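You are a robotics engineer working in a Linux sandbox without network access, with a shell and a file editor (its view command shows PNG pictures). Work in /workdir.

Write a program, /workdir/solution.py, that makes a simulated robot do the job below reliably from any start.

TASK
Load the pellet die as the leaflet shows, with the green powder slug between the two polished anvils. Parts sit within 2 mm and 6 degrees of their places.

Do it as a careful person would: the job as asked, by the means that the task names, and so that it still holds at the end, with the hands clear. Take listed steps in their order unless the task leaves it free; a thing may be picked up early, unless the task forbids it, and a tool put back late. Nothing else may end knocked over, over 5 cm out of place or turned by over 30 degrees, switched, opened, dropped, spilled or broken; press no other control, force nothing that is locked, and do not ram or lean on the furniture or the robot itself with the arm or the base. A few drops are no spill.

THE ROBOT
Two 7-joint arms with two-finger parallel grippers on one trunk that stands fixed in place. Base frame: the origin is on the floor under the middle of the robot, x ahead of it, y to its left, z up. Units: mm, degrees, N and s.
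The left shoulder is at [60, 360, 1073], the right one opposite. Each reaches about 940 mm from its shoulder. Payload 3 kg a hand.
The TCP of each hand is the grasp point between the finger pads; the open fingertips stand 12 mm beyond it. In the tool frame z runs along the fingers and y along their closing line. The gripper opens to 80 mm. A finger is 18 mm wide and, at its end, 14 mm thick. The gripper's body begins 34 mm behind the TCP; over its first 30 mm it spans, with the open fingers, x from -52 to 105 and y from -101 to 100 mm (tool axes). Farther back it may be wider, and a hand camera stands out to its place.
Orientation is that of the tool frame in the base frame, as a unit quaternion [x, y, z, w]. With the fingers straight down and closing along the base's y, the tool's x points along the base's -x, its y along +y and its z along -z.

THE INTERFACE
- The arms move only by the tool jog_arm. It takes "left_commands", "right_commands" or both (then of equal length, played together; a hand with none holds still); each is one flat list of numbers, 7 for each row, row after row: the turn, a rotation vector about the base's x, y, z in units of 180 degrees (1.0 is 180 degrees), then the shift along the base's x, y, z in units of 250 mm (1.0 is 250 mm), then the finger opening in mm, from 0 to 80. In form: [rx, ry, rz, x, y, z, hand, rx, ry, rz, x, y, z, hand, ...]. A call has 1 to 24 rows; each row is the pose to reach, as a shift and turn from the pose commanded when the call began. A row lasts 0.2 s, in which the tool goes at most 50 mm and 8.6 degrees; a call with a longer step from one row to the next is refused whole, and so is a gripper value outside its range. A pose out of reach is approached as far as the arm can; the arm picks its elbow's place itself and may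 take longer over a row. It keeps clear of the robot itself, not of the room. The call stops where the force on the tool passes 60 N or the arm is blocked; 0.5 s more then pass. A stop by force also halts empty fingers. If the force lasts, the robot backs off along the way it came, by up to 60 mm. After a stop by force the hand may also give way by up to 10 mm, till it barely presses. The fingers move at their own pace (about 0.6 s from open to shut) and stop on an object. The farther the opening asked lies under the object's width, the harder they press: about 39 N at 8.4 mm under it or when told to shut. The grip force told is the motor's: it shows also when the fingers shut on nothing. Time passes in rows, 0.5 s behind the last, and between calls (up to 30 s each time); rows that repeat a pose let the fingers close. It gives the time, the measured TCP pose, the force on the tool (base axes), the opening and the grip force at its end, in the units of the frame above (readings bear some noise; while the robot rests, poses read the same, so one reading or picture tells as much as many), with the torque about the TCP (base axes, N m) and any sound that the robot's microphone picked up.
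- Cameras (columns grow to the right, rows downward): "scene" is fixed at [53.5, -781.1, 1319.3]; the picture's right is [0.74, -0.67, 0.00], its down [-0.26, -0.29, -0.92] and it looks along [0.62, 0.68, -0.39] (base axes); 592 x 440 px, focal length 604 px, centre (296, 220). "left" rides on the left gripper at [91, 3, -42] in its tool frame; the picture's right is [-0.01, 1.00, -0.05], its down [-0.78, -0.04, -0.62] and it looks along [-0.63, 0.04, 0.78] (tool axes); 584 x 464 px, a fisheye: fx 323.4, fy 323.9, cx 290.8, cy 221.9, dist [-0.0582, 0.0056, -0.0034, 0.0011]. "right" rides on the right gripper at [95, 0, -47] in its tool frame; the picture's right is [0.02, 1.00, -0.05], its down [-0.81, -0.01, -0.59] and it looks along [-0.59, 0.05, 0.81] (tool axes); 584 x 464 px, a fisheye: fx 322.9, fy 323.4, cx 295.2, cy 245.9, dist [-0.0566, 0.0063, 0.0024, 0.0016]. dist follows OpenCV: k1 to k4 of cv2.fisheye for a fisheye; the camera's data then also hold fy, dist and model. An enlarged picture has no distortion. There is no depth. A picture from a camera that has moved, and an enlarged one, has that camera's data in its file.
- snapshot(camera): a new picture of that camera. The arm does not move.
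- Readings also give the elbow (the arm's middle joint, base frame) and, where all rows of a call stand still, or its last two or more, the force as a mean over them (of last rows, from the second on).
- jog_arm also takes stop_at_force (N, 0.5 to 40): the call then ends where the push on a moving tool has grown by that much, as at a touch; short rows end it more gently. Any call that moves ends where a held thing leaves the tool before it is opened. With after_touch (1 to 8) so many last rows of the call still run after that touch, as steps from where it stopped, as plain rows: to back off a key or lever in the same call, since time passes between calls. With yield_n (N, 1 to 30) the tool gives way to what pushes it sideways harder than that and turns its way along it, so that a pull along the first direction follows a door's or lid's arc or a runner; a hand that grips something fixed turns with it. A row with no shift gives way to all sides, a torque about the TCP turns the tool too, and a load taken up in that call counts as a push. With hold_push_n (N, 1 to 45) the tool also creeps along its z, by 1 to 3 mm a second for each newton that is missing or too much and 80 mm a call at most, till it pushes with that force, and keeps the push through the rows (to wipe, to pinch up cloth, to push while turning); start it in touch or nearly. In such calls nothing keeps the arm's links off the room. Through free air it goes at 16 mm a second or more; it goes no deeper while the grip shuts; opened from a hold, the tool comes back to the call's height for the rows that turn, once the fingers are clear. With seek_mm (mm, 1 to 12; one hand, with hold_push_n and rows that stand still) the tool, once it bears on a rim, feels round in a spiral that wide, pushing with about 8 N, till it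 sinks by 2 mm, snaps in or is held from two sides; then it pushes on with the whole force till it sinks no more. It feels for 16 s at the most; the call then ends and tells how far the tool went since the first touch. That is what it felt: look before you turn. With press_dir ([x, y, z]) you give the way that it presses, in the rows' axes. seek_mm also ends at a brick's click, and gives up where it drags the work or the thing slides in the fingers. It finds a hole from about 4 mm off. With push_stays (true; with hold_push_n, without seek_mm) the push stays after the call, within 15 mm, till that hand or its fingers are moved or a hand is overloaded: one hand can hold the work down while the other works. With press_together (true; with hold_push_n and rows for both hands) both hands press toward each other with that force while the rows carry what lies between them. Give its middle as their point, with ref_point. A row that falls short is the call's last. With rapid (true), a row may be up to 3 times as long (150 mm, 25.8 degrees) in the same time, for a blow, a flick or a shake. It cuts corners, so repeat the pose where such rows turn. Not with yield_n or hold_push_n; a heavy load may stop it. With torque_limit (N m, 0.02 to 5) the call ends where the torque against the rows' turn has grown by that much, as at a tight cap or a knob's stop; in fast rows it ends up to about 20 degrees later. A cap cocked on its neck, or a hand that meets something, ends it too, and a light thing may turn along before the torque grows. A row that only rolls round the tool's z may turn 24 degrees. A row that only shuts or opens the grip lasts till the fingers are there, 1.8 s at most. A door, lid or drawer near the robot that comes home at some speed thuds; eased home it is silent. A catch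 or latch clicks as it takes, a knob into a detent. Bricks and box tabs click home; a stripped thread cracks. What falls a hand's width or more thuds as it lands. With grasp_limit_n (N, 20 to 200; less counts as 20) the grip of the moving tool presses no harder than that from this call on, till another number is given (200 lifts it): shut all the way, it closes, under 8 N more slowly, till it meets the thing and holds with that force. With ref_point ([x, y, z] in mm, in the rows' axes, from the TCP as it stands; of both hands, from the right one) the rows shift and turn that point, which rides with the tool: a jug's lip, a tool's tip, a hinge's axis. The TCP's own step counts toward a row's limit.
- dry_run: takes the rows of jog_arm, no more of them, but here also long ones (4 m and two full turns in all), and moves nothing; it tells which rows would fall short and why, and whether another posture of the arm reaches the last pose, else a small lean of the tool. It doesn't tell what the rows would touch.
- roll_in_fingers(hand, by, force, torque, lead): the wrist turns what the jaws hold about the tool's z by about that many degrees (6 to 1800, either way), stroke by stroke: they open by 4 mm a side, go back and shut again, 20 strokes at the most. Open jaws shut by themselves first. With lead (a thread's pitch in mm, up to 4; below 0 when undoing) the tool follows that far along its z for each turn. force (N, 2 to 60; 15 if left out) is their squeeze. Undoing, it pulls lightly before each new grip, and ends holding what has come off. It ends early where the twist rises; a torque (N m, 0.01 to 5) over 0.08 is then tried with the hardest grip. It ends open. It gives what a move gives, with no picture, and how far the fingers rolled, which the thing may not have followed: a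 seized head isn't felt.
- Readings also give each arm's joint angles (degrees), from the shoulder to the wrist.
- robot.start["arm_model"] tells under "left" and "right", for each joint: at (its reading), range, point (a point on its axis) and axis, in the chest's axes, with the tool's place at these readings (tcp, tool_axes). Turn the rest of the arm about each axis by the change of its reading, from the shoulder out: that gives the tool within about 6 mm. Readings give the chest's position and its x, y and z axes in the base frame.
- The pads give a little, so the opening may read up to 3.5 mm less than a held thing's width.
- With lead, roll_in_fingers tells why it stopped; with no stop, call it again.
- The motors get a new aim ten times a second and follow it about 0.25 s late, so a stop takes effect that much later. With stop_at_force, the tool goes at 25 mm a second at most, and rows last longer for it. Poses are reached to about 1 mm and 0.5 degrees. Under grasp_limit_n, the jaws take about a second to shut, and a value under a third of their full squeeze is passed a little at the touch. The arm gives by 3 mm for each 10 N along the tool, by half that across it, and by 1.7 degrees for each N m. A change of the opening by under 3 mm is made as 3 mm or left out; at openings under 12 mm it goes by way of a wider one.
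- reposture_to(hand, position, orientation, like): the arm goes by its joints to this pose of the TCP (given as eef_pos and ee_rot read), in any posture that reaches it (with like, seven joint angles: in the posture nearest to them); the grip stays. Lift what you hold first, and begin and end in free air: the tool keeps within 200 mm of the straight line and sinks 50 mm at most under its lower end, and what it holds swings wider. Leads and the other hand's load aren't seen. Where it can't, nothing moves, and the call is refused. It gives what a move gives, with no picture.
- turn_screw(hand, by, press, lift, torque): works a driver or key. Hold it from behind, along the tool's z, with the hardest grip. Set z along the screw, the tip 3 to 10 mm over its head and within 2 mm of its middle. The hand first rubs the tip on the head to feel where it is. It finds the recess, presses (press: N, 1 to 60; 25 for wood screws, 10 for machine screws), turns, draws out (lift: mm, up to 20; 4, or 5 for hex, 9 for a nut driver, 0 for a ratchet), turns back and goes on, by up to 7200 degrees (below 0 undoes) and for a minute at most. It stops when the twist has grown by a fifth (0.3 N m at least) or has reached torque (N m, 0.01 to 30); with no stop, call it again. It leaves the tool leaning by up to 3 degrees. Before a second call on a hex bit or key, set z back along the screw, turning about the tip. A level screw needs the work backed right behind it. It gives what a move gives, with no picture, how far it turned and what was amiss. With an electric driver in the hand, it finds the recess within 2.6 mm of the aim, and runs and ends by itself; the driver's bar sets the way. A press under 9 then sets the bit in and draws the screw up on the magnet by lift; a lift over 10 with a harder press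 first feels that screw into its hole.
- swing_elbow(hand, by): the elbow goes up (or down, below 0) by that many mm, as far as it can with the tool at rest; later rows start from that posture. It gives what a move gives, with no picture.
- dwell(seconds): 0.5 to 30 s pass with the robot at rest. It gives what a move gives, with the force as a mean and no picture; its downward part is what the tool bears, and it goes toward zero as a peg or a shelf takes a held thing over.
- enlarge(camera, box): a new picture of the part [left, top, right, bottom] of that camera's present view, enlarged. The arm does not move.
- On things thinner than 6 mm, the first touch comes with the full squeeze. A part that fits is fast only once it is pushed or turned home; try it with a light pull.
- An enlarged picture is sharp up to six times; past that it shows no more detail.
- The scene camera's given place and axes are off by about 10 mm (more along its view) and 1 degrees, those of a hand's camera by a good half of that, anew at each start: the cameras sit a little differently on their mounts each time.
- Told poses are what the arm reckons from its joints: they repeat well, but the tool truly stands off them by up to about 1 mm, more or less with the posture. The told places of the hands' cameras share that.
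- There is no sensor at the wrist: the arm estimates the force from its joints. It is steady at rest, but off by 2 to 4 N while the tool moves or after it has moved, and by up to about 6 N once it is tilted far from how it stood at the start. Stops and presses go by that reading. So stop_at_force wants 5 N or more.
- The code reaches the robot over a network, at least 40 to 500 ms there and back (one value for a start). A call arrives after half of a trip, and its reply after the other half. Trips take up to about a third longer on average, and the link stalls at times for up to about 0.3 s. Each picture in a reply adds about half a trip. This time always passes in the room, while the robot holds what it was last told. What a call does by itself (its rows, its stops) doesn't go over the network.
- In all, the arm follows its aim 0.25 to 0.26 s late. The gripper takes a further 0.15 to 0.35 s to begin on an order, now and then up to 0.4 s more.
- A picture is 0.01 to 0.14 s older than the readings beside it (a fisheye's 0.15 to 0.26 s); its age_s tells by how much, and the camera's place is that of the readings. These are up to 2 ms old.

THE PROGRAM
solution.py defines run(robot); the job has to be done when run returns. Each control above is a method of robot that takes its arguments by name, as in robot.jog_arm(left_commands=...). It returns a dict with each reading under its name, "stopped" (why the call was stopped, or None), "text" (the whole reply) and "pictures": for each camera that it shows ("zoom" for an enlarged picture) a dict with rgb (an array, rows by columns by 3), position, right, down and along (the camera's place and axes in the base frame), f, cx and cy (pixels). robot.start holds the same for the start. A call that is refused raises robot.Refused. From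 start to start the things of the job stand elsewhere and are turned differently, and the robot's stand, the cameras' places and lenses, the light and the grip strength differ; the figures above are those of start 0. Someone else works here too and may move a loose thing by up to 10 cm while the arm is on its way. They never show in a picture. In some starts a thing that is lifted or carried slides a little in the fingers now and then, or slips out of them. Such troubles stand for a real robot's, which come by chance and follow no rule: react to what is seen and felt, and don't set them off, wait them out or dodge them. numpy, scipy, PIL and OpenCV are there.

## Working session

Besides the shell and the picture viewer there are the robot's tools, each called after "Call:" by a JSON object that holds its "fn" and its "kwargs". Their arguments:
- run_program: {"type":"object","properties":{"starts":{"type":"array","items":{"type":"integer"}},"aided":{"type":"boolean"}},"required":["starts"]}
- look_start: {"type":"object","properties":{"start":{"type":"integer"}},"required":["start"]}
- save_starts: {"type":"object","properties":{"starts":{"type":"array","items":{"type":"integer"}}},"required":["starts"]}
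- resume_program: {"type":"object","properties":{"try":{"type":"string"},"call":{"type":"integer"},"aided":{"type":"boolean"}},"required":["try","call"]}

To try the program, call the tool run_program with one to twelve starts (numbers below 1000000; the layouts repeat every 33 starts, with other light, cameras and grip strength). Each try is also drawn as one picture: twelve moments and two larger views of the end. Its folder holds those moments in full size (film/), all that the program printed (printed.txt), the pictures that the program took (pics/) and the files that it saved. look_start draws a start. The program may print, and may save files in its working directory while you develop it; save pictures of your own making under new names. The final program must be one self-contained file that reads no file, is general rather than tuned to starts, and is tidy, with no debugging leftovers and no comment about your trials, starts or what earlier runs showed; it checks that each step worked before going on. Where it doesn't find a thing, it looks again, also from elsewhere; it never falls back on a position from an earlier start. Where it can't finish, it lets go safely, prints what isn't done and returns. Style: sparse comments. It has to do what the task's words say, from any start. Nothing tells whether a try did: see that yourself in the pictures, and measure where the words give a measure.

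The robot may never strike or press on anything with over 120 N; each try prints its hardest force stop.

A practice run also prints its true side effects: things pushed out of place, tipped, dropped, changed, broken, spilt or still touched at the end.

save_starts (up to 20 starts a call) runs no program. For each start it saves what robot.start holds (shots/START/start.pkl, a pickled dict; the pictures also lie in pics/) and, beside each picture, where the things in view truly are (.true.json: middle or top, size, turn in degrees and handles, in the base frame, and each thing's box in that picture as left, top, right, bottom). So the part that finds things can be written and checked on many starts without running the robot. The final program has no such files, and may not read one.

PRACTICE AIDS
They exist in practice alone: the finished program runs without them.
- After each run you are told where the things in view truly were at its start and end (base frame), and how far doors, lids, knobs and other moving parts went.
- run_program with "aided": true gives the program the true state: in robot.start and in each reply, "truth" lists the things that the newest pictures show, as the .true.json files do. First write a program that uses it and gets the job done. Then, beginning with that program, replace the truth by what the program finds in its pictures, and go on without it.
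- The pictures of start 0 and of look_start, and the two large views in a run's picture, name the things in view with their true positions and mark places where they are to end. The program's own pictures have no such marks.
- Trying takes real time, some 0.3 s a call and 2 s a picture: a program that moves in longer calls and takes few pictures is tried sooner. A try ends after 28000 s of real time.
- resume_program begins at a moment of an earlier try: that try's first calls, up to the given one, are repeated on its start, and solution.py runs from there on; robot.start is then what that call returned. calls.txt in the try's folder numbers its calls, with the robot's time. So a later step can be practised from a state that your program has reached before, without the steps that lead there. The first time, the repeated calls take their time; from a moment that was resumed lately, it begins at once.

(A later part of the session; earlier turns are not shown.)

```bash
cd /workdir && sed -n 1,405p dev/src/e_job.py
```

```text
Plan = namedtuple('Plan', 'cost arm part grip pick_yaw place_yaw spot', defaults=[None] * 6)
Righting = namedtuple('Righting', 'cost arm grip hold release')
Push = namedtuple('Push', 'cost arm start end')
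# Holds on a fallen part: how far along it, and how far the fingers are turned off its axis.
SQUARE_HOLDS = [(.78, 0), (.95, 0)]
SKEW_HOLDS = [(.97 if abs(skew) < 40 else .85 if abs(skew) < 60 else .5, skew) for skew in range(-80, 91, 10)]
DETOUR_COST = 5
PATIENCE = 8


def shortfall(margin, wanted):
    """A cost that grows as a margin shrinks and is endless once it is used up."""
    return np.where(margin > 0, np.clip(1 - margin / wanted, 0, 1) ** 2, np.inf)


def cheapest(plans):
    return min(plans, key=lambda plan: plan.cost, default=Plan(np.inf))


class Job:
    def __init__(self, robot):
        self.robot, self.bench = robot, Bench()
        self.arms = [Arm(robot, side) for side in ('left', 'right')]
        self.arm, self.attempted, self.first_pictures, self.poor_stands = None, None, [], []
        self.load = self.held_by = self.offset = self.source_yaw = None

    # Moving about

    def free(self, waypoints, obstacles):
        poses = path(waypoints, 12)
        if (self.arm.spare_reach(poses) < 2).any():
            return -99
        gap = self.arm.clearance(poses, self.arm.opening, obstacles).min()
        if self.bench.grounded(poses, self.arm.opening)[1:].any():
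            gap = min(gap, -2)
        if self.load:
            name, k = self.load.name, self.bench.scale
            middles = (poses[:, :3] + orientation(poses) @ self.offset + HEIGHT[name] * k / 2 * UP)[:, None]
            beside = apart(obstacles, middles) - RADIUS[name] * k
            level = abs(obstacles[:, 2] - middles[..., 2]) - HEIGHT[name] * k / 2 - 6 * (name in RINGS)
            gap = min(gap, (np.maximum(beside, level) - obstacles[:, 3]).min(initial=99))
        return gap

    def route(self, start, goal):
        """The lowest simple way to the goal that keeps clear of everything."""
        obstacles, best = self.bench.obstacles(self.load), (-9, None)
        wanted = min(7, *(self.free([pose], obstacles) - .5 for pose in (start, goal)))
        inward = unit((self.arm.shoulder - goal[:3]) * [1, 1, 0])
        middle = start[:3] if self.bench.board is None else self.bench.board
        vias = [goal[:3] + unit((start - goal)[:3] * [1, 1, 0]) * min(75, apart(start, goal)),
                goal[:3], start[:3], (start + goal)[:3] / 2, middle, middle + 120 * inward, self.arm.rest[:3]]
        if self.load and goal[2] > start[2] + 40:
            vias.insert(0, min(start[:3], self.bench.clearing(self.load), key=lambda via: apart(via, goal)))
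        heights = self.bench.level + np.array([0, 70, 105, 140, 190, 330])
        for via, floor, ceiling, turn in itertools.product(vias, heights, heights[[5, 4, 2]], range(3)):
            first = max(start[2], floor)
            second = max(goal[2], min(first, ceiling))
            waypoints = [start, np.r_[start[:2], first, start[3:]],
                         np.r_[via[:2], first, (goal if turn == 0 else start)[3:]],
                         np.r_[via[:2], second, (start if turn == 1 else goal)[3:]],
                         np.r_[goal[:2], second, goal[3:]], goal]
            gap = self.free(waypoints, obstacles)
            if gap > best[0]:
                best = gap, waypoints
            if gap >= max(wanted, 0):
                break
        #D say('route', start, goal, 'gap', best[0], wanted, via, first, second, turn, np.array(self.arm.joints))
        if best[0] < -1:
            raise Setback('there is no free way for the hand')
        return best[1]

    def travel(self, goal, waypoints=None):
        for _ in range(4):
            why = self.arm.follow(path(waypoints or self.route(self.arm.pose, goal), 30 if self.load else 45))
            if not why:
                return self.arm.settle(goal)
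            if not self.load or 'left the tool' not in why:
                break
            self.check_load()
            waypoints = None
        raise Setback('the hand was stopped on its way')

    def use(self, arm):
        if arm is not self.arm:
            self.arm, = (other for other in self.arms if other is not arm)
            self.travel(self.arm.rest)
            self.arm.unwind()
            self.arm = arm
        for turn in (-40, 40, -80, 0):
            if not arm.calibrated:
                arm.calibrate()
            if arm.calibrated:
                return
            self.travel(arm.rest + [100, 0, 0, turn, 0, 0])
        raise Setback('the hand camera could not be calibrated')

    # Looking

    def stand_over(self, spot, height, turn, plumb=False):
        """Brings the camera across the board from the spot, or plumb over it, as well as the arm can."""
        arm, bench = self.arm, self.bench
        inward = unit((arm.shoulder - spot[:3]) * [1, 1, 0])
        pulls, yaws = (a.ravel() for a in np.meshgrid(np.arange(0, 330, 20), bearing(-inward) + arm.twists[::2]))
        positions = spot[:3] + pulls[:, None] * inward + (-80 if plumb else 35) * heading(yaws)
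        poses = np.c_[positions[:, :2], 0 * yaws + bench.level + height, yaws, np.zeros((len(yaws), 2))]
        if self.load:
            poses[:, 4] = arm.pose[4]
        askew = abs(wrapped(yaws - bearing(bench.board_axes[:, 1]) - turn, 180))
        cost = askew / 25 + abs(wrapped(yaws - bearing(inward))) / 120 + abs(yaws - arm.pose[3]) / 500
        cost += pulls / (8 if plumb else 50) + shortfall(arm.spare_reach(poses) - 5, 10)
        cost += 3 * shortfall(arm.clearance(poses, arm.opening, bench.obstacles()) - 5, 15)
        self.travel(poses[cost.argmin()])

    def look_at(self, spot, height=215, turn=0):
        self.stand_over(spot, height, turn)
        return self.arm.top_view()

    def look_over_board(self, turn=0):
        along = self.bench.board_axes[:, 0]
        along = along * np.sign((self.arm.pose[:3] - self.bench.board) @ along + 1e-6)
        return [self.look_at(self.bench.board + way * along, turn=turn) for way in (70, -70)]

    def beside_die(self):
        bench = self.bench
        along = bench.board_axes[:, 0]
        return bench.die[:3] + 80 * along * np.sign((bench.board - bench.die[:3]) @ along)

    def explore(self, turn):
        """Finds the board, the foot, the parts' scale and the leaflet."""
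        bench = self.bench
        self.use(self.arms[0])
        arm = self.arm
        for x, y in ((560, 150), (400, 0), (600, -50), (560, 330)):
            self.travel(np.array([x, y, BENCH_GUESS + 350, 180., 0, 0]))
            if bench.find_board([arm.top_view()]):
                break
        else:
            raise Setback('the parts board was not found')
        overview = [self.look_at(bench.board, 320, turn)]
        bench.find_board(overview)
        views = self.look_over_board(turn)
        bench.find_level(views)
        if not (bench.find_board(overview) and bench.find_foot(views + overview)):
            raise Setback('the die foot was not found')
        zooms, midway = [], (bench.board + bench.die[:3]) / 2
        for spot, height in ((self.beside_die(), 215), (midway, 130), (bench.board, 215)):
            views.append(self.look_at(spot, height, turn))
            zooms.append(arm.zoom(bench.die[:3] + 20 * UP, 55))
            if not len(bench.leaflet):
                bench.find_leaflet(views[-1:])
        foot = bench.shape('foot')
        die, _ = foot.fit(views, bench.die, rise=5, stretch=.03)
        die, share = foot.fit(zooms, die, rise=5, stretch=.03, reaches=(5, 4, 3, 2, 2))
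        #D say('foot', die, share, foot.scale, err('foot', die, foot.scale), 'level', bench.level, k_truth())
        if share < .4:
            bench.die = None
            raise Setback('the die foot was not seen clearly')
        bench.die, bench.scale, bench.level = die, foot.scale, die[2]
        bench.find_board(overview)
        bench.find_leaflet(views[2:] + overview)
        self.first_pictures = [(view.stand, view.smooth) for view in overview + views[:4]]

    def survey(self, turn):
        """Looks where everything stands now, and from farther afield if something is missing."""
        bench = self.bench
        self.arm.opening = 80
        views = self.look_over_board(turn)
        self.arm.unwind()
        bench.find_board(views, known_size=True)
        across = bench.board_axes[:, 1]
        for spot in (None, self.beside_die(), bench.board + 90 * across, bench.board - 90 * across):
            if spot is not None:
                views.append(self.look_at(spot, turn=turn))
            die_found = bench.find_die(views)
            bench.find_parts(views)
            if die_found and not bench.missing():
                return
        if not die_found:
            raise Setback('the die was not found')

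    def leads(self, name):
        """Where a lost part may be: where it was last laid, or where the first pictures have changed."""
        bench, pairs = self.bench, []
        yield from bench.laid_at
        self.use(self.arms[0])
        self.arm.opening = 80
        for stand, picture in self.first_pictures:
            with contextlib.suppress(Setback):
                self.travel(stand)
                pairs.append((picture, bench.unexplained(self.arm.top_view())))
        yield from bench.novelties(pairs)
        if pairs:
            yield bench.find(name, [new for _, new in pairs], bench.vacant_cells(name), 2)[1][:3]

    def search(self, name, turn):
        """Looks closely at each lead, from two sides."""
        bench = self.bench
        for spot in self.leads(name):
            zooms = []
            for aside in (-50, 50):
                self.stand_over(spot, 170, turn + aside)
                zooms.append(self.arm.zoom(spot + 12 * UP, HEIGHT[name] / 2 + 28))
            pose, share = bench.shape(name).locate_fallen(zooms, spot)
            #D say('SEARCH', name, 'share', share, pose, err(name, pose, bench.scale)); [mark(z, bench.shape(name), pose) for z in zooms]
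            if share > .55 and bench.colour_share(name, zooms, pose[None, :3], pose)[0] > .25:
                return bench.parts.append(Part(name, pose if tilt(pose) > 6 else upright(pose)))
            bench.doubts.append(spot)

    def inspect(self, part):
        """Measures a loose part from close by."""
        shape, k = self.bench.shape(part.name), self.bench.scale
        size = np.hypot(RADIUS[part.name], HEIGHT[part.name] / 2) * k
        view = self.bench.unscreened(self.arm.zoom(self.bench.middle(part.name, part.pose), size + 16), part)
        if part.name in RINGS:
            pose, share = shape.locate_ring(view, part.pose, 16, 10)
        else:
            pose, share = shape.locate(view, part.pose, 8)
        #D say('inspect', part.name, pose, 'share', share, 'moved', pose[:3] - part.pose[:3], err(part.name, pose, k)); mark(view, shape, pose)
        if share < (.4 if tilt(pose) > FALLEN else .55):
            self.bench.doubt(part)
            raise Setback(f'the {part.name} is not where it was seen')
        part.pose = pose

    def look_down_on(self, part, turn):
        self.stand_over(part.pose, 150, turn, plumb=True)
        self.inspect(part)
        if tilt(part.pose) < LEANING:
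            part.pose = upright(np.r_[part.pose[:2], self.bench.surface(part.pose)])

    def footing(self, name, pose):
        """The point of a part that is aimed: its underside, or for a ring where that would be if level."""
        return pose[:3] + (attitude(pose) @ UP - UP) * HEIGHT[name] * self.bench.scale / 2 * (name in RINGS)

    def check_load(self, view=None):
        """Measures where the carried part sits in the fingers and hides it in the view."""
        arm, name, k = self.arm, self.load.name, self.bench.scale
        shape, pose = self.bench.shape(name), upright(arm.from_tool(self.offset))
        if view is None:
            view = arm.zoom(self.bench.middle(name, pose), np.hypot(RADIUS[name], HEIGHT[name] / 2) * k + 14)
        held = arm.squeeze > 4 and arm.width > self.held_by.width - 3.5
        if name in RINGS:
            found, share = shape.locate_ring(view, pose, 8, 10)
            if not self.held_by.aside:
                held = share > .6 and np.linalg.norm(self.footing(name, found) - pose[:3]) < 4.5
        else:
            found, share = shape.fit([view], pose, 1, .5)
            if share < .7:
                pads = orientation(arm.pose * [0, 0, 0, 1, 0, 0])
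                slides = grid((4, 0, 12), 2 * view.pixel_size(pose)) @ pads.T - 9 * UP
                other = shape.fit([view], shape.search([view], pose, slides, 1.5)[0], 1, 1)
                found, share = best_fit([(found, share), other])
        #D say('load', name, 'share', share, held, 'moved', found - pose, arm.width, arm.squeeze, err(name, found, k)); mark(view, shape, found)
        if not held:
            self.bench.parts.remove(self.load)
            self.load = None
            raise Setback(f'the {name} slipped out of the fingers')
        if share > .55:
            hand = arm.measured()
            self.offset = (self.footing(name, found) - hand[:3]) @ orientation(hand)
            pose = found
        view.hide(self.bench.hull(name, pose))

    # Planning

    def grips(self, step, part, source, cramped):
        """The large ring is taken by its wall, so that it stays round; all else across its width."""
        k = self.bench.scale
        if step.name == 'large ring':
            tips, aside = step.tips - .6 * part.misses, (RADIUS[step.name] - RING_WALL / 2 - .5) * k
            leaning = tilt(source) > LEANING and not (self.bench.on_post(source) or self.bench.on_die(source, 8))
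            return [kind(lean, max(.3, tips - abs(lean) / 6) * k, RING_WALL * k, side * aside)
                    for kind in [Grip] + [SlopingGrip] * bool(leaning) for lean in LEANS for side in (-1, 1)]
        tips = max(step.tips, HEIGHT[step.name] * .9 - 4) if cramped else step.tips
        return [Grip(lean, tips * k, 2 * RADIUS[step.name] * k, 0) for lean in (ALL_LEANS if cramped else LEANS)]

    def headroom(self, step):
        return (HEIGHT[step.name] - step.tips) * self.bench.scale + 22

    def options(self, arm, step, grip, part, place, only_yaw=None):
        """For each yaw, the cost of working on the part at this place, or at the die if there is none."""
        bench, k = self.bench, self.bench.scale
        if place is None:
            place, rises = bench.die, np.linspace(step.release, step.hover, 3) * k
            obstacles = bench.obstacles(part, die=False)
        else:
            rises = np.array([0, self.headroom(step)])
            obstacles = bench.obstacles(part, die=not (step.name in RINGS and bench.on_die(place, 8)))
            if isinstance(grip, SlopingGrip):
                obstacles = obstacles[(obstacles[:, :3] - place[:3]) @ attitude(place) @ UP > 5]
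        yaws = bearing(place[:3] - arm.shoulder) + arm.twists
        if only_yaw is not None:
            yaws = only_yaw + np.array([-360, 0, 360])
        poses = grip.pose(place, yaws) + rises[:, None, None] * RISE
        cost = 2 * shortfall(arm.spare_reach(poses).min(0) - 6, 25)
        cost[bench.grounded(poses[0], grip.width + 10)] = np.inf
        if np.isfinite(cost).any():
            obstacles = obstacles[apart(obstacles, place) < 300]
            gaps = arm.clearance(poses.reshape(-1, 6), grip.width + 10, obstacles)
            cost += 6 * shortfall(gaps.reshape(len(rises), -1).min(0), 10)
            target = place[:3] + (rises[0] + HEIGHT[step.name] * k / 2) * UP
            sight = unit(arm.camera(poses[-1])[0] - target)
            ahead = np.maximum((obstacles[:, :3] - target) @ sight.T, 0)
            aside = np.linalg.norm(obstacles[:, None, :3] - target - ahead[..., None] * sight, axis=-1)
            cost += 5 * shortfall(aside.min(0, initial=99) + .1, RADIUS[step.name] + 3)
        failures = sum((apart(poses[0], stand) < 20) & (abs(wrapped(yaws - stand[3])) < 25)
                       for stand in self.poor_stands)
        return yaws, cost + 2 * np.maximum(failures - 1, 0)

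    def plans(self, step, part, source, spot=None, cramped=False):
        """Ways of carrying a part from the source to the die, or to a spot on the board."""
        for arm, grip in itertools.product(self.arms, self.grips(step, part, source, cramped)):
            pick_yaws, pick = self.options(arm, step, grip, part, source)
            slope = heading(pick_yaws - 90) @ downhill(source)
            if isinstance(grip, SlopingGrip):
                pick += shortfall(-heading(pick_yaws) @ downhill(source) - .975, .025)
            elif grip.aside and tilt(source) > TIPPED - 1:
                pick += 3 * shortfall(-np.sign(grip.aside) * slope - .8, .2)
            elif not grip.aside:
                pick += tilt(source) * slope ** 2
            if not np.isfinite(pick).any():
                continue
            pick += abs(pick_yaws - arm.pose[3]) / 600
            place_yaws, place = self.options(arm, step, grip, part, spot)
            cost = pick[:, None] + place + abs(pick_yaws[:, None] - place_yaws) / 250 + .7 * (arm is not self.arm)
            cost += (grip.lean / (10 if grip.lean < 0 else 14)) ** 2 * (5 if step.name in RINGS else 1)
            i, j = np.unravel_index(cost.argmin(), cost.shape)
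            yield Plan(cost[i, j], arm, part, grip, pick_yaws[i], place_yaws[j], spot)

    def plan(self, step, parts):
        """The best way to the die; if that is poor, to a free spot from which there is a better one."""
        level = [part for part in parts if tilt(part.pose) < (8 if step.name == 'small ring' else TIPPED)]
        best = cheapest(plan for part in level for plan in self.plans(step, part, part.pose))
        if best.cost > DETOUR_COST:
            for part, spot in itertools.product(parts, self.bench.free_spots(RADIUS[step.name] * self.bench.scale)):
                first = cheapest(self.plans(step, part, part.pose, spot))
                if first.cost > 2 * DETOUR_COST:
                    first = cheapest([first, *self.plans(step, part, part.pose, spot, cramped=True)])
                total = DETOUR_COST + first.cost + cheapest(self.plans(step, part, spot)).cost
                best = cheapest([best, first._replace(cost=total)])
        #D np.isfinite(best.cost) and say('PLAN', step.name, best.cost, best.arm.side, best.part.pose, 'lean', best.grip.lean, 'yaws', best.pick_yaw, best.place_yaw, best.grip.aside, best.spot)
        return best

    def rightings(self, step, part, holds, tilts):
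        """Ways of taking a fallen part by its side and releasing it on a free spot at one of the tilts.

        Both ends of a pin are alike. A part that is left lying should point at the robot.
        """
        radius, height = RADIUS[part.name] * self.bench.scale, HEIGHT[part.name] * self.bench.scale
        axis, spots = attitude(part.pose) @ UP, self.bench.free_spots(.9 * height)
        poses = [part.pose] + [pointing(part.pose[:3] + height * axis, -axis)] * (part.name != 'barrel')
        for arm, pose, lean, way, (share, skew) in itertools.product(self.arms, poses, ALL_LEANS, (1, -1), holds):
            width = np.interp(abs(skew), (0, 55), (2 * radius, np.hypot(2 * radius, height)))
            grip = Grip(lean, radius - 7, width, 0)
            flank = upright(pose[:3] + share * height * attitude(pose) @ UP - radius * UP)
            pick_yaws, pick = self.options(arm, step, grip, part, flank, bearing(way * downhill(pose)) + skew)
            hold = grip.pose(flank, pick_yaws[pick.argmin()])
            for last_tilt, spot in itertools.product(tilts, spots):
                turned = grip._replace(lean=lean + way * (tilt(pose) - last_tilt), tips=0)
                if not np.isfinite(pick).any() or abs(turned.lean) > 65:
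                    continue
                hand = turned.pose(np.zeros(5), 0)
                underside = hand[:3] + orientation(hand) @ orientation(hold).T @ (pose[:3] - hold[:3])
                turned = turned._replace(tips=radius * np.sin(np.radians(last_tilt)) - underside[2])
                yaws, cost = self.options(arm, step, turned, part, spot)
                cost += pick.min() + 3 * share + abs(skew) / 25
                cost += 3 * last_tilt / max(tilts) + (turned.lean / 50) ** 4
                cost += (wrapped(yaws - skew * (share == .5) - bearing(spot), 180) / 25) ** 2 * (last_tilt > FALLEN)
                yield Righting(cost.min(), arm, grip, hold, turned.pose(spot, yaws[cost.argmin()]))

    def pushes(self, part):
        """Ways of pushing a part toward more room with the inner or the outer face of an open finger."""
        bench, hull = self.bench, self.bench.hull(part.name, part.pose)
        middle, obstacles = np.r_[hull.mean(0)[:2], bench.ground(hull).min()], bench.obstacles(part)
        obstacles = obstacles[apart(obstacles, middle) < 330]
        heights = [tips for tips in (1.5, 1.5 + BOARD_THICKNESS) if tips + 2.5 < np.ptp(hull[:, 2]) < 33]
        for arm, side in itertools.product(self.arms, (-1, 1)):
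            yaws = bearing(middle - arm.shoulder) + arm.twists
            ways = side * heading(yaws - 90)
            gains, behind = bench.gains(part, ways), ((hull - middle) @ ways.T).min(0)
            for lean, tips, face in itertools.product(ALL_LEANS, heights, (-40, 54)):
                ahead = np.where(PUSHES, PUSHES, -3)[:, None] + behind - face
                poses = Grip(lean, tips, 0, 0).pose(upright(middle), yaws) + ahead[..., None] * np.c_[ways, 0 * ways]
                cost = 2 * shortfall(arm.spare_reach(poses) - 8, 25) + np.where(bench.grounded(poses, 80), np.inf, 0)
                cost = np.maximum.accumulate(cost) - gains / 4 + (lean / 25) ** 2 + tips / 10 + (face > 0)
                for i in np.flatnonzero(np.isfinite(cost).any(0)):
                    gaps = np.min([arm.clearance(poses[:, i] + z * RISE, 80, obstacles) for z in (0, 25)], 0)
                    total = cost[:, i] + 6 * shortfall(np.minimum.accumulate(gaps), 10)
                    yield Push(total.min(), arm, poses[0, i], poses[total.argmin(), i])

    def choose(self, name, variants, costs):
        """Readies the arm with the cheapest of all variants and yaws, and returns the three."""
        choices = []
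        for arm, variant in itertools.product(self.arms, variants):
            yaws, cost = costs(arm, variant)
            choices.append((cost.min() + .7 * (arm is not self.arm), arm, variant, yaws[cost.argmin()]))
        cost, arm, variant, yaw = min(choices, key=lambda choice: choice[0])
        #D say('TIP', name, cost, arm.side, yaw, variant)
        if not np.isfinite(cost):
            raise Setback(f'the {name} is out of reach')
        self.use(arm)
        return arm, variant, yaw

    # Handling

    def descend(self, pose):
```

```bash
cd /workdir && sed -n 405,810p dev/src/e_job.py
```

```text
    def descend(self, pose):
        self.arm.settle(np.r_[pose[:2], self.arm.pose[2] - 12, pose[3:]])
        if self.arm.move(pose, 4, rest=1, stop_at_force=9) and self.arm.pose[2] - pose[2] > 1.5:
            raise Setback('the hand met something on its way down')

    def approach(self, step, part, grip, yaw):
        """Hovers over a part, measures it and returns the pose in which to hold it."""
        seen_at = part.pose
        self.arm.opening = round(grip.width + 10)
        self.travel(grip.pose(part.pose, yaw) + self.headroom(step) * RISE)
        self.poor_stands.append(self.arm.pose)
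        self.inspect(part)
        if apart(part.pose, seen_at) > 5 or tilt(part.pose - seen_at) > 8:
            raise Setback(f'the {part.name} lies otherwise than it seemed')
        self.poor_stands.pop()
        return grip.pose(part.pose, yaw)

    def take(self, part, grip, hold):
        self.load, self.held_by, self.source_yaw, self.bench.laid_at = part, grip, hold[3], []
        hand = self.arm.measured()
        self.offset = (self.footing(part.name, part.pose) - hand[:3]) @ orientation(hand)
        self.offset[1] = -grip.aside

    def pick(self, step, plan):
        self.use(plan.arm)
        hold = self.approach(step, plan.part, plan.grip, plan.pick_yaw)
        if step.name == 'small ring':
            self.lift_lightly(plan)
        else:
            self.grasp(plan.part, plan.grip, hold)

    def grasp(self, part, grip, hold):
        arm = self.arm
        self.descend(hold)
        fallen = tilt(part.pose) > FALLEN
        least = min(2 * RADIUS[part.name], HEIGHT[part.name]) * self.bench.scale if fallen else grip.width
        arm.grip(WALL_OPENING if grip.aside else least - 7, gently=part.name in ('slug', 'large ring'))
        #D say('gripped', arm.width, arm.squeeze, grip.width)
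        if arm.squeeze < 6 or not least - 3.5 < arm.width < grip.width + 3:
            part.misses += 1
            raise Setback(f'the {part.name} is not between the fingers')
        self.take(part, grip._replace(width=arm.width) if fallen else grip, hold)
        arm.move(hold + 18 * RISE, 5, rest=1)
        self.check_load()

    def stand_up(self, step, part):
        """Stands a fallen part on the board, or first lays it where the hand has room for that."""
        toppling = np.degrees(np.arctan2(2 * RADIUS[part.name], HEIGHT[part.name]))
        plan = cheapest(self.rightings(step, part, SQUARE_HOLDS, toppling * np.array([.1, .35, .6])))
        if not np.isfinite(plan.cost):
            plan = cheapest(self.rightings(step, part, SKEW_HOLDS, [90]))
        if not np.isfinite(plan.cost):
            return self.make_room(part)
        #D say('STAND', part.name, plan.cost, plan.arm.side, part.pose, plan.grip.width, plan.hold, plan.release)
        self.use(plan.arm)
        arm, seen_at = self.arm, part.pose
        arm.opening = round(plan.grip.width + 10)
        self.travel(plan.hold + (RADIUS[part.name] + 20) * RISE)
        self.inspect(part)
        self.grasp(part, plan.grip, plan.hold + np.r_[(part.pose - seen_at)[:3], 0, 0, 0])
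        arm.move(arm.pose + 90 * RISE, 20)
        part.pose = upright(plan.release[:3] + orientation(plan.release) @ self.offset - 3 * UP)
        self.held_by, self.source_yaw = self.held_by._replace(lean=plan.release[4]), plan.release[3]
        self.set_down(part.pose, self.source_yaw)
        self.bench.leave(part, (part.pose[:3] + plan.release[:3]) / 2)

    def nudge(self, part):
        """Pushes a part toward more room, and tells whether there was a way to do so."""
        plan = cheapest(self.pushes(part))
        #D say('NUDGE', part.name, part.pose, plan.cost, *([plan.arm.side, plan.start, plan.end] if np.isfinite(plan.cost) else []))
        if not np.isfinite(plan.cost):
            return False
        self.use(plan.arm)
        arm, way = self.arm, unit(plan.end - plan.start)
        arm.opening = 80
        self.travel(plan.start + 25 * RISE)
        self.descend(plan.start)
        arm.move(plan.end, 2, rest=1, stop_at_force=8)
        self.bench.leave(part, self.bench.middle(part.name, part.pose) + (arm.pose - plan.start)[:3])
        arm.follow(path([arm.pose, arm.pose - 2 * way, arm.pose - 2 * way + 25 * RISE], 6))
        return True

    def make_room(self, part):
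        """Helps a part that no hand can get at, by moving a neighbour away or else the part itself."""
        bench, steps = self.bench, {step.name: step for step in STEPS if step.name not in RINGS}
        for other in sorted(bench.parts, key=lambda other: -HEIGHT[other.name]):
            if other is not part and other.name in steps and apart(other.pose, part.pose) < ELBOW_ROOM:
                step, spots = steps[other.name], bench.free_spots(RADIUS[other.name] * bench.scale, part.pose)
                plan = cheapest(plan for spot in spots for plan in self.plans(step, other, other.pose, spot))
                #D say('ASIDE', other.name, plan.cost, plan.spot)
                if np.isfinite(plan.cost) and tilt(other.pose) < TIPPED:
                    self.pick(step, plan)
                    return self.set_down(plan.spot, plan.place_yaw)
        if not self.nudge(part):
            bench.doubt(part)
            raise Setback(f'the {part.name} is out of reach')

    def lift_lightly(self, plan):
        """No finger fits into the small ring and a squeeze flattens it, so it is held by a mere touch.

        The jaws move in whole millimetres; the rest is tuned by trying other diameters of the ring.
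        """
        arm, part, grip = self.arm, plan.part, plan.grip
        opening = .975 * grip.width
        for attempt in range(40):
            hold = grip.pose(part.pose, plan.pick_yaw + wrapped(attempt * 9.9, 26))
            if self.free([hold], self.bench.obstacles(part)) < 0:
                continue
            if arm.pose[2] > hold[2] + 15:
                self.descend(hold)
            arm.move(hold, rest=1)
            arm.grip(opening)
            #D say('  touch', attempt, hold[3] - plan.pick_yaw, arm.opening, arm.width, arm.squeeze)
            if .3 < arm.squeeze < 2:
                self.take(part, grip, hold)
                arm.move(hold + 8 * RISE, 1)
                #D say('  in air', arm.width, arm.squeeze)
                if arm.squeeze < 1.4:
                    return self.check_load()
                self.load = None
                arm.move(hold + RISE, 2, stop_at_force=8)
            else:
                opening += -.3 if arm.squeeze < 1 else .3 * (arm.squeeze < 20)
            arm.grip(grip.width + 8)
        raise Setback(f'the {part.name} could not be lifted')

    def rocking(self, grip, part, yaw, side):
        """Hand poses that tilt a ring about the rim of its pedestal, then slide it down that slope.

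        The ring bears the grip only while it is pressed down, and slides only as that press eases.
        """
        hold = grip.pose(upright(self.footing(part.name, part.pose)), yaw)
        pivot = part.pose[:3] + side * .38 * grip.width * orientation(hold)[:, 1]
        rolls, slides = np.arange(13), np.r_[[0] * 8, 1, 2, 5, 8, 12]
        poses = hold + np.outer(rolls, [0, 0, 0, 0, 0, side])
        levers = (hold[:3] - pivot) @ orientation(hold) + np.outer(slides, [0, side, 0])
        poses[:, :3] = pivot + (orientation(poses) @ levers[..., None])[..., 0] + np.outer(slides / 5 - 1.4, UP)
        return poses

    def tip_ring(self, step, part):
        """Tips the large ring on its post, so that one side of its wall stands free."""
        bench = self.bench
        grip = Grip(0, 1.7, 2 * RADIUS[part.name] * bench.scale, 0)
        inward = unit(bench.board - part.pose[:3]) + tilt(part.pose) / 12 * downhill(part.pose)
        inward = unit(inward + (part.origin - part.pose[:3]) / 18)

        def costs(arm, side):
            yaws, cost = self.options(arm, step, grip, part, part.pose)
            ends = np.array([self.rocking(grip, part, yaw, side)[-1] for yaw in yaws])
            cost += 6 * shortfall(arm.clearance(ends, grip.width + 8, bench.obstacles(part)), 10)
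            return yaws, cost + shortfall(arm.spare_reach(ends), 25) - 3 * side * heading(yaws - 90) @ inward
        arm, side, yaw = self.choose(part.name, (-1, 1), costs)
        self.descend(self.approach(step, part, grip, yaw))
        arm.grip(grip.width - 5)
        arm.follow(self.rocking(grip, part, yaw, side))
        #D say('tipped', arm.width, arm.squeeze, arm.readings[arm.side + '_ft_force']); _S['tipped'] = [arm.squeeze, (arm.readings['stopped'] or '')[11:18]]
        arm.grip(grip.width + 8)
        arm.move(arm.pose + 16 * RISE, 5)
        part.pose, part.misses = upright(part.pose[:3] + 8 * side * heading(yaw - 90)), 0
        arm.settle(grip.pose(part.pose, yaw) + 35 * RISE)
        self.inspect(part)

    def aim(self, position, yaw):
        """The hand's pose that brings the load's underside to the position."""
        pose = np.array([0, 0, 0, yaw, self.held_by.lean, 0.])
        pose[:3] = position[:3] - orientation(pose) @ self.offset
        return pose

    def let_go(self):
        self.arm.grip(self.held_by.width + 9)
        self.load = None

    def clings(self, part):
        """Whether a ring that was let go has come along on the inner finger; it is then held again."""
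        if self.held_by.aside:
            self.arm.grip(WALL_OPENING, gently=True)
            #D say('CLINGS' if self.arm.squeeze > 6 else 'clings', self.arm.width, self.arm.squeeze)
            self.load = part if self.arm.squeeze > 6 else None
        return self.load is part

    def set_down(self, spot, yaw):
        """Puts the load down; a ring that clings is levered off by pressing with the hand leaned."""
        arm, part, grip = self.arm, self.load, self.held_by
        for lean in (0, 9, -9, 13, -13):
            rest = grip._replace(lean=grip.lean + lean).pose(upright(spot), yaw)
            if lean and self.free([rest], self.bench.obstacles(part)) < 0:
                continue
            self.travel(self.aim(spot[:3] + 24 * UP, yaw))
            self.check_load()
            rest = rest if grip.aside else self.aim(spot, yaw)
            arm.move(rest, 2, rest=1, stop_at_force=8)
            part.pose, part.misses = upright(spot), 0
            self.let_go()
            if lean:
                arm.move(arm.pose - 14 * RISE, 2, rest=2)
                #D say('touched down', lean, arm.measured() - rest, arm.readings[arm.side + '_ft_force'])
            arm.move(self.aim(spot[:3] + 40 * UP, yaw), 10)
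            if not self.clings(part):
                return
        raise Setback(f'the {part.name} sticks to a finger')

    def shed_ring(self, step):
        """A ring that is nowhere to be seen may hang on a fingertip; it is stood on the board and toppled off."""
        arm, grip = self.arm, Grip(0, 12, 70, 0)
        choices = [(*self.options(arm, step, grip, None, spot), spot) for spot in self.bench.free_spots(30)]
        yaws, cost, spot = min(choices, key=lambda choice: choice[1].min())
        #D say('SHED', cost.min(), spot)
        if np.isfinite(cost).any():
            low = grip.pose(spot, yaws[cost.argmin()])
            self.travel(low + 70 * RISE)
            arm.move(low + 9 * RISE, 6, rest=1)
            arm.grip(56)
            arm.move(low, 3, opening=44, rest=2)
            arm.grip(80)

    def see_die(self, view, *covers):
        bench = self.bench
        shape = Shape([*covers, *bench.layers], bench.scale, len(covers))
        die, share = shape.locate(view, bench.die, 7)
        #D say('die', die[:3], 'share', share, 'moved', die[:3] - bench.die[:3], err('foot', die, bench.scale)); mark(view, shape, die)
        if share > .4:
            bench.die = die
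        return share > .4

    def insert(self, step, plan):
        arm, bench, k, yaw = self.arm, self.bench, self.bench.scale, plan.place_yaw

        def over_die(height):
            return self.aim(bench.die[:3] + height * k * UP, yaw)
        for _ in range(5):
            self.travel(over_die(step.hover))
            before = bench.die
            middle, top = .4 * (step.entry - 15) + .6 * step.hover, step.hover + HEIGHT[step.name]
            view = arm.zoom(bench.die[:3] + middle * k * UP, (top - step.entry) / 2 + 34)
            self.check_load(view)
            if not self.see_die(view):
                views = [arm.top_view(), self.look_at(self.beside_die(), 190)]
                if not bench.find_die(views):
                    raise Setback('the die was not found')
            if apart(bench.die, before) > 4:
                yaws, cost = self.options(arm, step, plan.grip, self.load, None)
                if not np.isfinite(cost).any():
                    raise Setback('the die has been moved out of reach')
                yaw = yaws[(cost + abs(yaws - yaw) / 100).argmin()]
                continue
            arm.settle(over_die(step.entry + (8 if step.name in RINGS else 4)))
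            goal = over_die(step.release)
            why = arm.move(goal, 2.5 if step.name == 'small ring' else 1.5, rest=1, stop_at_force=10)
            #D say('lowered', why, arm.measured() - goal, arm.readings[arm.side + '_ft_force'], arm.width, arm.squeeze)
            if arm.measured()[2] - goal[2] > (1.5 if why else 2) and step.name not in RINGS:
                arm.follow([arm.pose] * 2, hold_push_n=8, seek_mm=2, press_dir=[0, 0, -1])
                #D say('SEEK', arm.measured() - goal, arm.readings[arm.side + '_ft_force']); print(arm.readings['text'][-700:], file=_S['f'])
            if arm.measured()[2] - goal[2] < 2 or step.name in RINGS:
                self.let_go()
                arm.move(np.r_[arm.pose[:2], over_die(step.hover)[2], goal[3:]], 8, rest=1)
                if self.clings(plan.part):
                    raise Setback(f'the {step.name} sticks to a finger')
                return bench.parts.remove(plan.part)
            arm.move(over_die(step.hover), 5)
        raise Setback(f'the {step.name} would not go in')

    def stroke_down(self, step, ring):
        """Frees the small ring where it hangs askew: a finger draws its high side outward, then down."""
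        die, k = self.bench.die, self.bench.scale
        step = step._replace(hover=step.hover + 5, release=step.seat + 9)

        def costs(arm, grip):
            yaws, cost = self.options(arm, step, grip, None, None)
            return yaws, cost + 6 * (heading(yaws) @ downhill(ring)) ** 2 + (grip.lean / 10) ** 2
        grips = [Grip(lean, 0, 2 * RADIUS['plunger'] * k + 3.5, 0) for lean in LEANS]
        arm, grip, yaw = self.choose(step.name, grips, costs)
        top, entry, bottom = (grip.pose(die, yaw) + z * k * RISE for z in (step.hover, step.entry, step.release))
        self.travel(top)
        for narrower, height in ((12, 8.5), (9, 6), (6, 3.5), (3, 1.5)):
            arm.grip(grip.width - narrower)
            arm.move(entry + height * RISE, 1.5, rest=1, stop_at_force=8)
        arm.grip(grip.width)
        arm.move(bottom, 2.5, stop_at_force=12)
        #D say('STROKE', arm.measured() - bottom)
        arm.move(top, 8, opening=45)

    def seated(self, step, view):
        bench, k, layer = self.bench, self.bench.scale, (step.name, step.seat)
        if not self.see_die(view, layer):
            return False
        shape = Shape([*bench.layers, layer], k, len(bench.layers))
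        pose, share = shape.locate(view, bench.die, 1, .3)
        colour = bench.colour_share(step.name, [view], bench.die[None, :3] + step.seat * k * UP)[0]
        #D say('seated', step.name, 'share', share, 'colour', colour, pose - bench.die, err(step.name, pose + np.r_[step.seat * k * UP, 0, 0], k)); mark(view, shape, pose)
        in_place = share > (.45 if step.name == 'slug' else .6) and np.linalg.norm((pose - bench.die)[:3]) < 1.6
        return in_place and (colour > .6 or step.name in RINGS)

    def confirm(self, step, turns=(None, 0, 50, -50)):
        """Whether the part is seen in its seat, from where the hand is or else from other sides."""
        bench, k = self.bench, self.bench.scale
        top = max(step.seat + HEIGHT[step.name], step.entry)
        for turn in turns:
            if turn is not None:
                self.stand_over(bench.die, top + 80, turn, plumb=step.name == 'slug')
            elif step.name == 'slug':
                continue
            middle = bench.die[:3] + (step.seat + top) / 2 * k * UP
            view = self.arm.zoom(middle, 56)
            if self.seated(step, view):
                return True
            if step.name in RINGS:
                ring, share = bench.find_on_shaft(step, view)
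                #D say('ASKEW', ring - bench.die, share, err(step.name, ring, k))
                if share > .5 and step.name == 'small ring':
                    self.stroke_down(step, ring)
                elif share > .5:
                    bench.parts.append(Part(step.name, ring))
                    break
        return False

    def recover(self):
        """Puts back what is in the hand and gets the open hand clear."""
        arm = self.arm
        if self.load:
            try:
                self.set_down(self.load.pose, self.source_yaw)
            except Setback:
                if self.load:
                    arm.move(np.r_[arm.pose[:2], self.bench.level + 14, arm.pose[3:]], 3, stop_at_force=8)
                    self.let_go()
        if arm.squeeze > 2:
            arm.grip(arm.width + 10)
        if arm.pose[2] < self.bench.level + 100:
            arm.move(arm.pose + 40 * RISE, 10)

    def make_ready(self, step, part, turn):
        """Works on a part that cannot be taken as it lies, and tells whether it can be taken at once."""
        bench = self.bench
        if tilt(part.pose) > FALLEN:
            self.stand_up(step, part)
            return False
        if part.name == 'large ring' and bench.on_post(part.pose) and (tilt(part.pose) < TIPPED or part.misses > 1):
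            self.tip_ring(step, part)
            return tilt(part.pose) >= TIPPED
        if part.name in RINGS and not (bench.on_board(part.pose, 8) or bench.on_die(part.pose, 8)):
            self.look_down_on(part, turn)
            return not (part.name == 'small ring' and tilt(part.pose) and self.nudge(part))
        return True

    def advance(self, step, turn):
        """Moves the step's part to the die or a stage toward it, and tells whether it is in its seat."""
        if self.bench.die is None:
            self.explore(turn)
        self.survey(turn)
        if step is self.attempted and step.name in self.bench.missing() and self.confirm(step, (turn, turn + 50)):
            return True
        for name in self.bench.missing():
            if name == 'large ring':
                self.shed_ring(step)
            elif name not in RINGS:
                self.search(name, turn)
        if step.name in self.bench.missing():
            raise Setback(f'the {step.name} was not found')
        parts = [part for part in self.bench.parts if part.name == step.name]
        if not all(self.make_ready(step, part, turn) for part in parts):
            return False
        plan = self.plan(step, parts)
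        if not np.isfinite(plan.cost):
            self.look_down_on(parts[-1], turn)
            self.make_room(parts[-1])
            return False
        self.pick(step, plan)
        if plan.spot is not None:
            self.set_down(plan.spot, plan.place_yaw)
            return False
        self.attempted = step
        self.insert(step, plan)
        return self.confirm(step)

    def complete(self, step):
        troubles = Counter()
        for turn in (0, 0, 0, 25, -25, 0, 45, -45) * 3:
            try:
                if self.advance(step, turn):
                    self.bench.layers.append((step.name, step.seat))
                    self.bench.doubts, self.poor_stands = [], []
                    return True
            except (Setback, self.robot.Refused, ValueError) as trouble:
                print(f'Trying again: {trouble}.')
                #D say('SETBACK', trouble); isinstance(trouble, Setback) or _tb.print_exc(file=_S['f'])
                with contextlib.suppress(self.robot.Refused):
                    self.recover()
                troubles[str(trouble)] += 1
                if troubles[str(trouble)] == PATIENCE:
                    break
        return False

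    def run(self):
        left = [step.name for step in itertools.dropwhile(self.complete, STEPS)]
        print(f'Not put in: {", ".join(left)}.' if left else 'The die is loaded.')
        try:
            self.travel(self.arm.rest)
        except (Setback, self.robot.Refused) as trouble:
            print(f'The hand may not be clear: {trouble}.')


def run(robot):
    #D return debug_run(robot)
    Job(robot).run()
```

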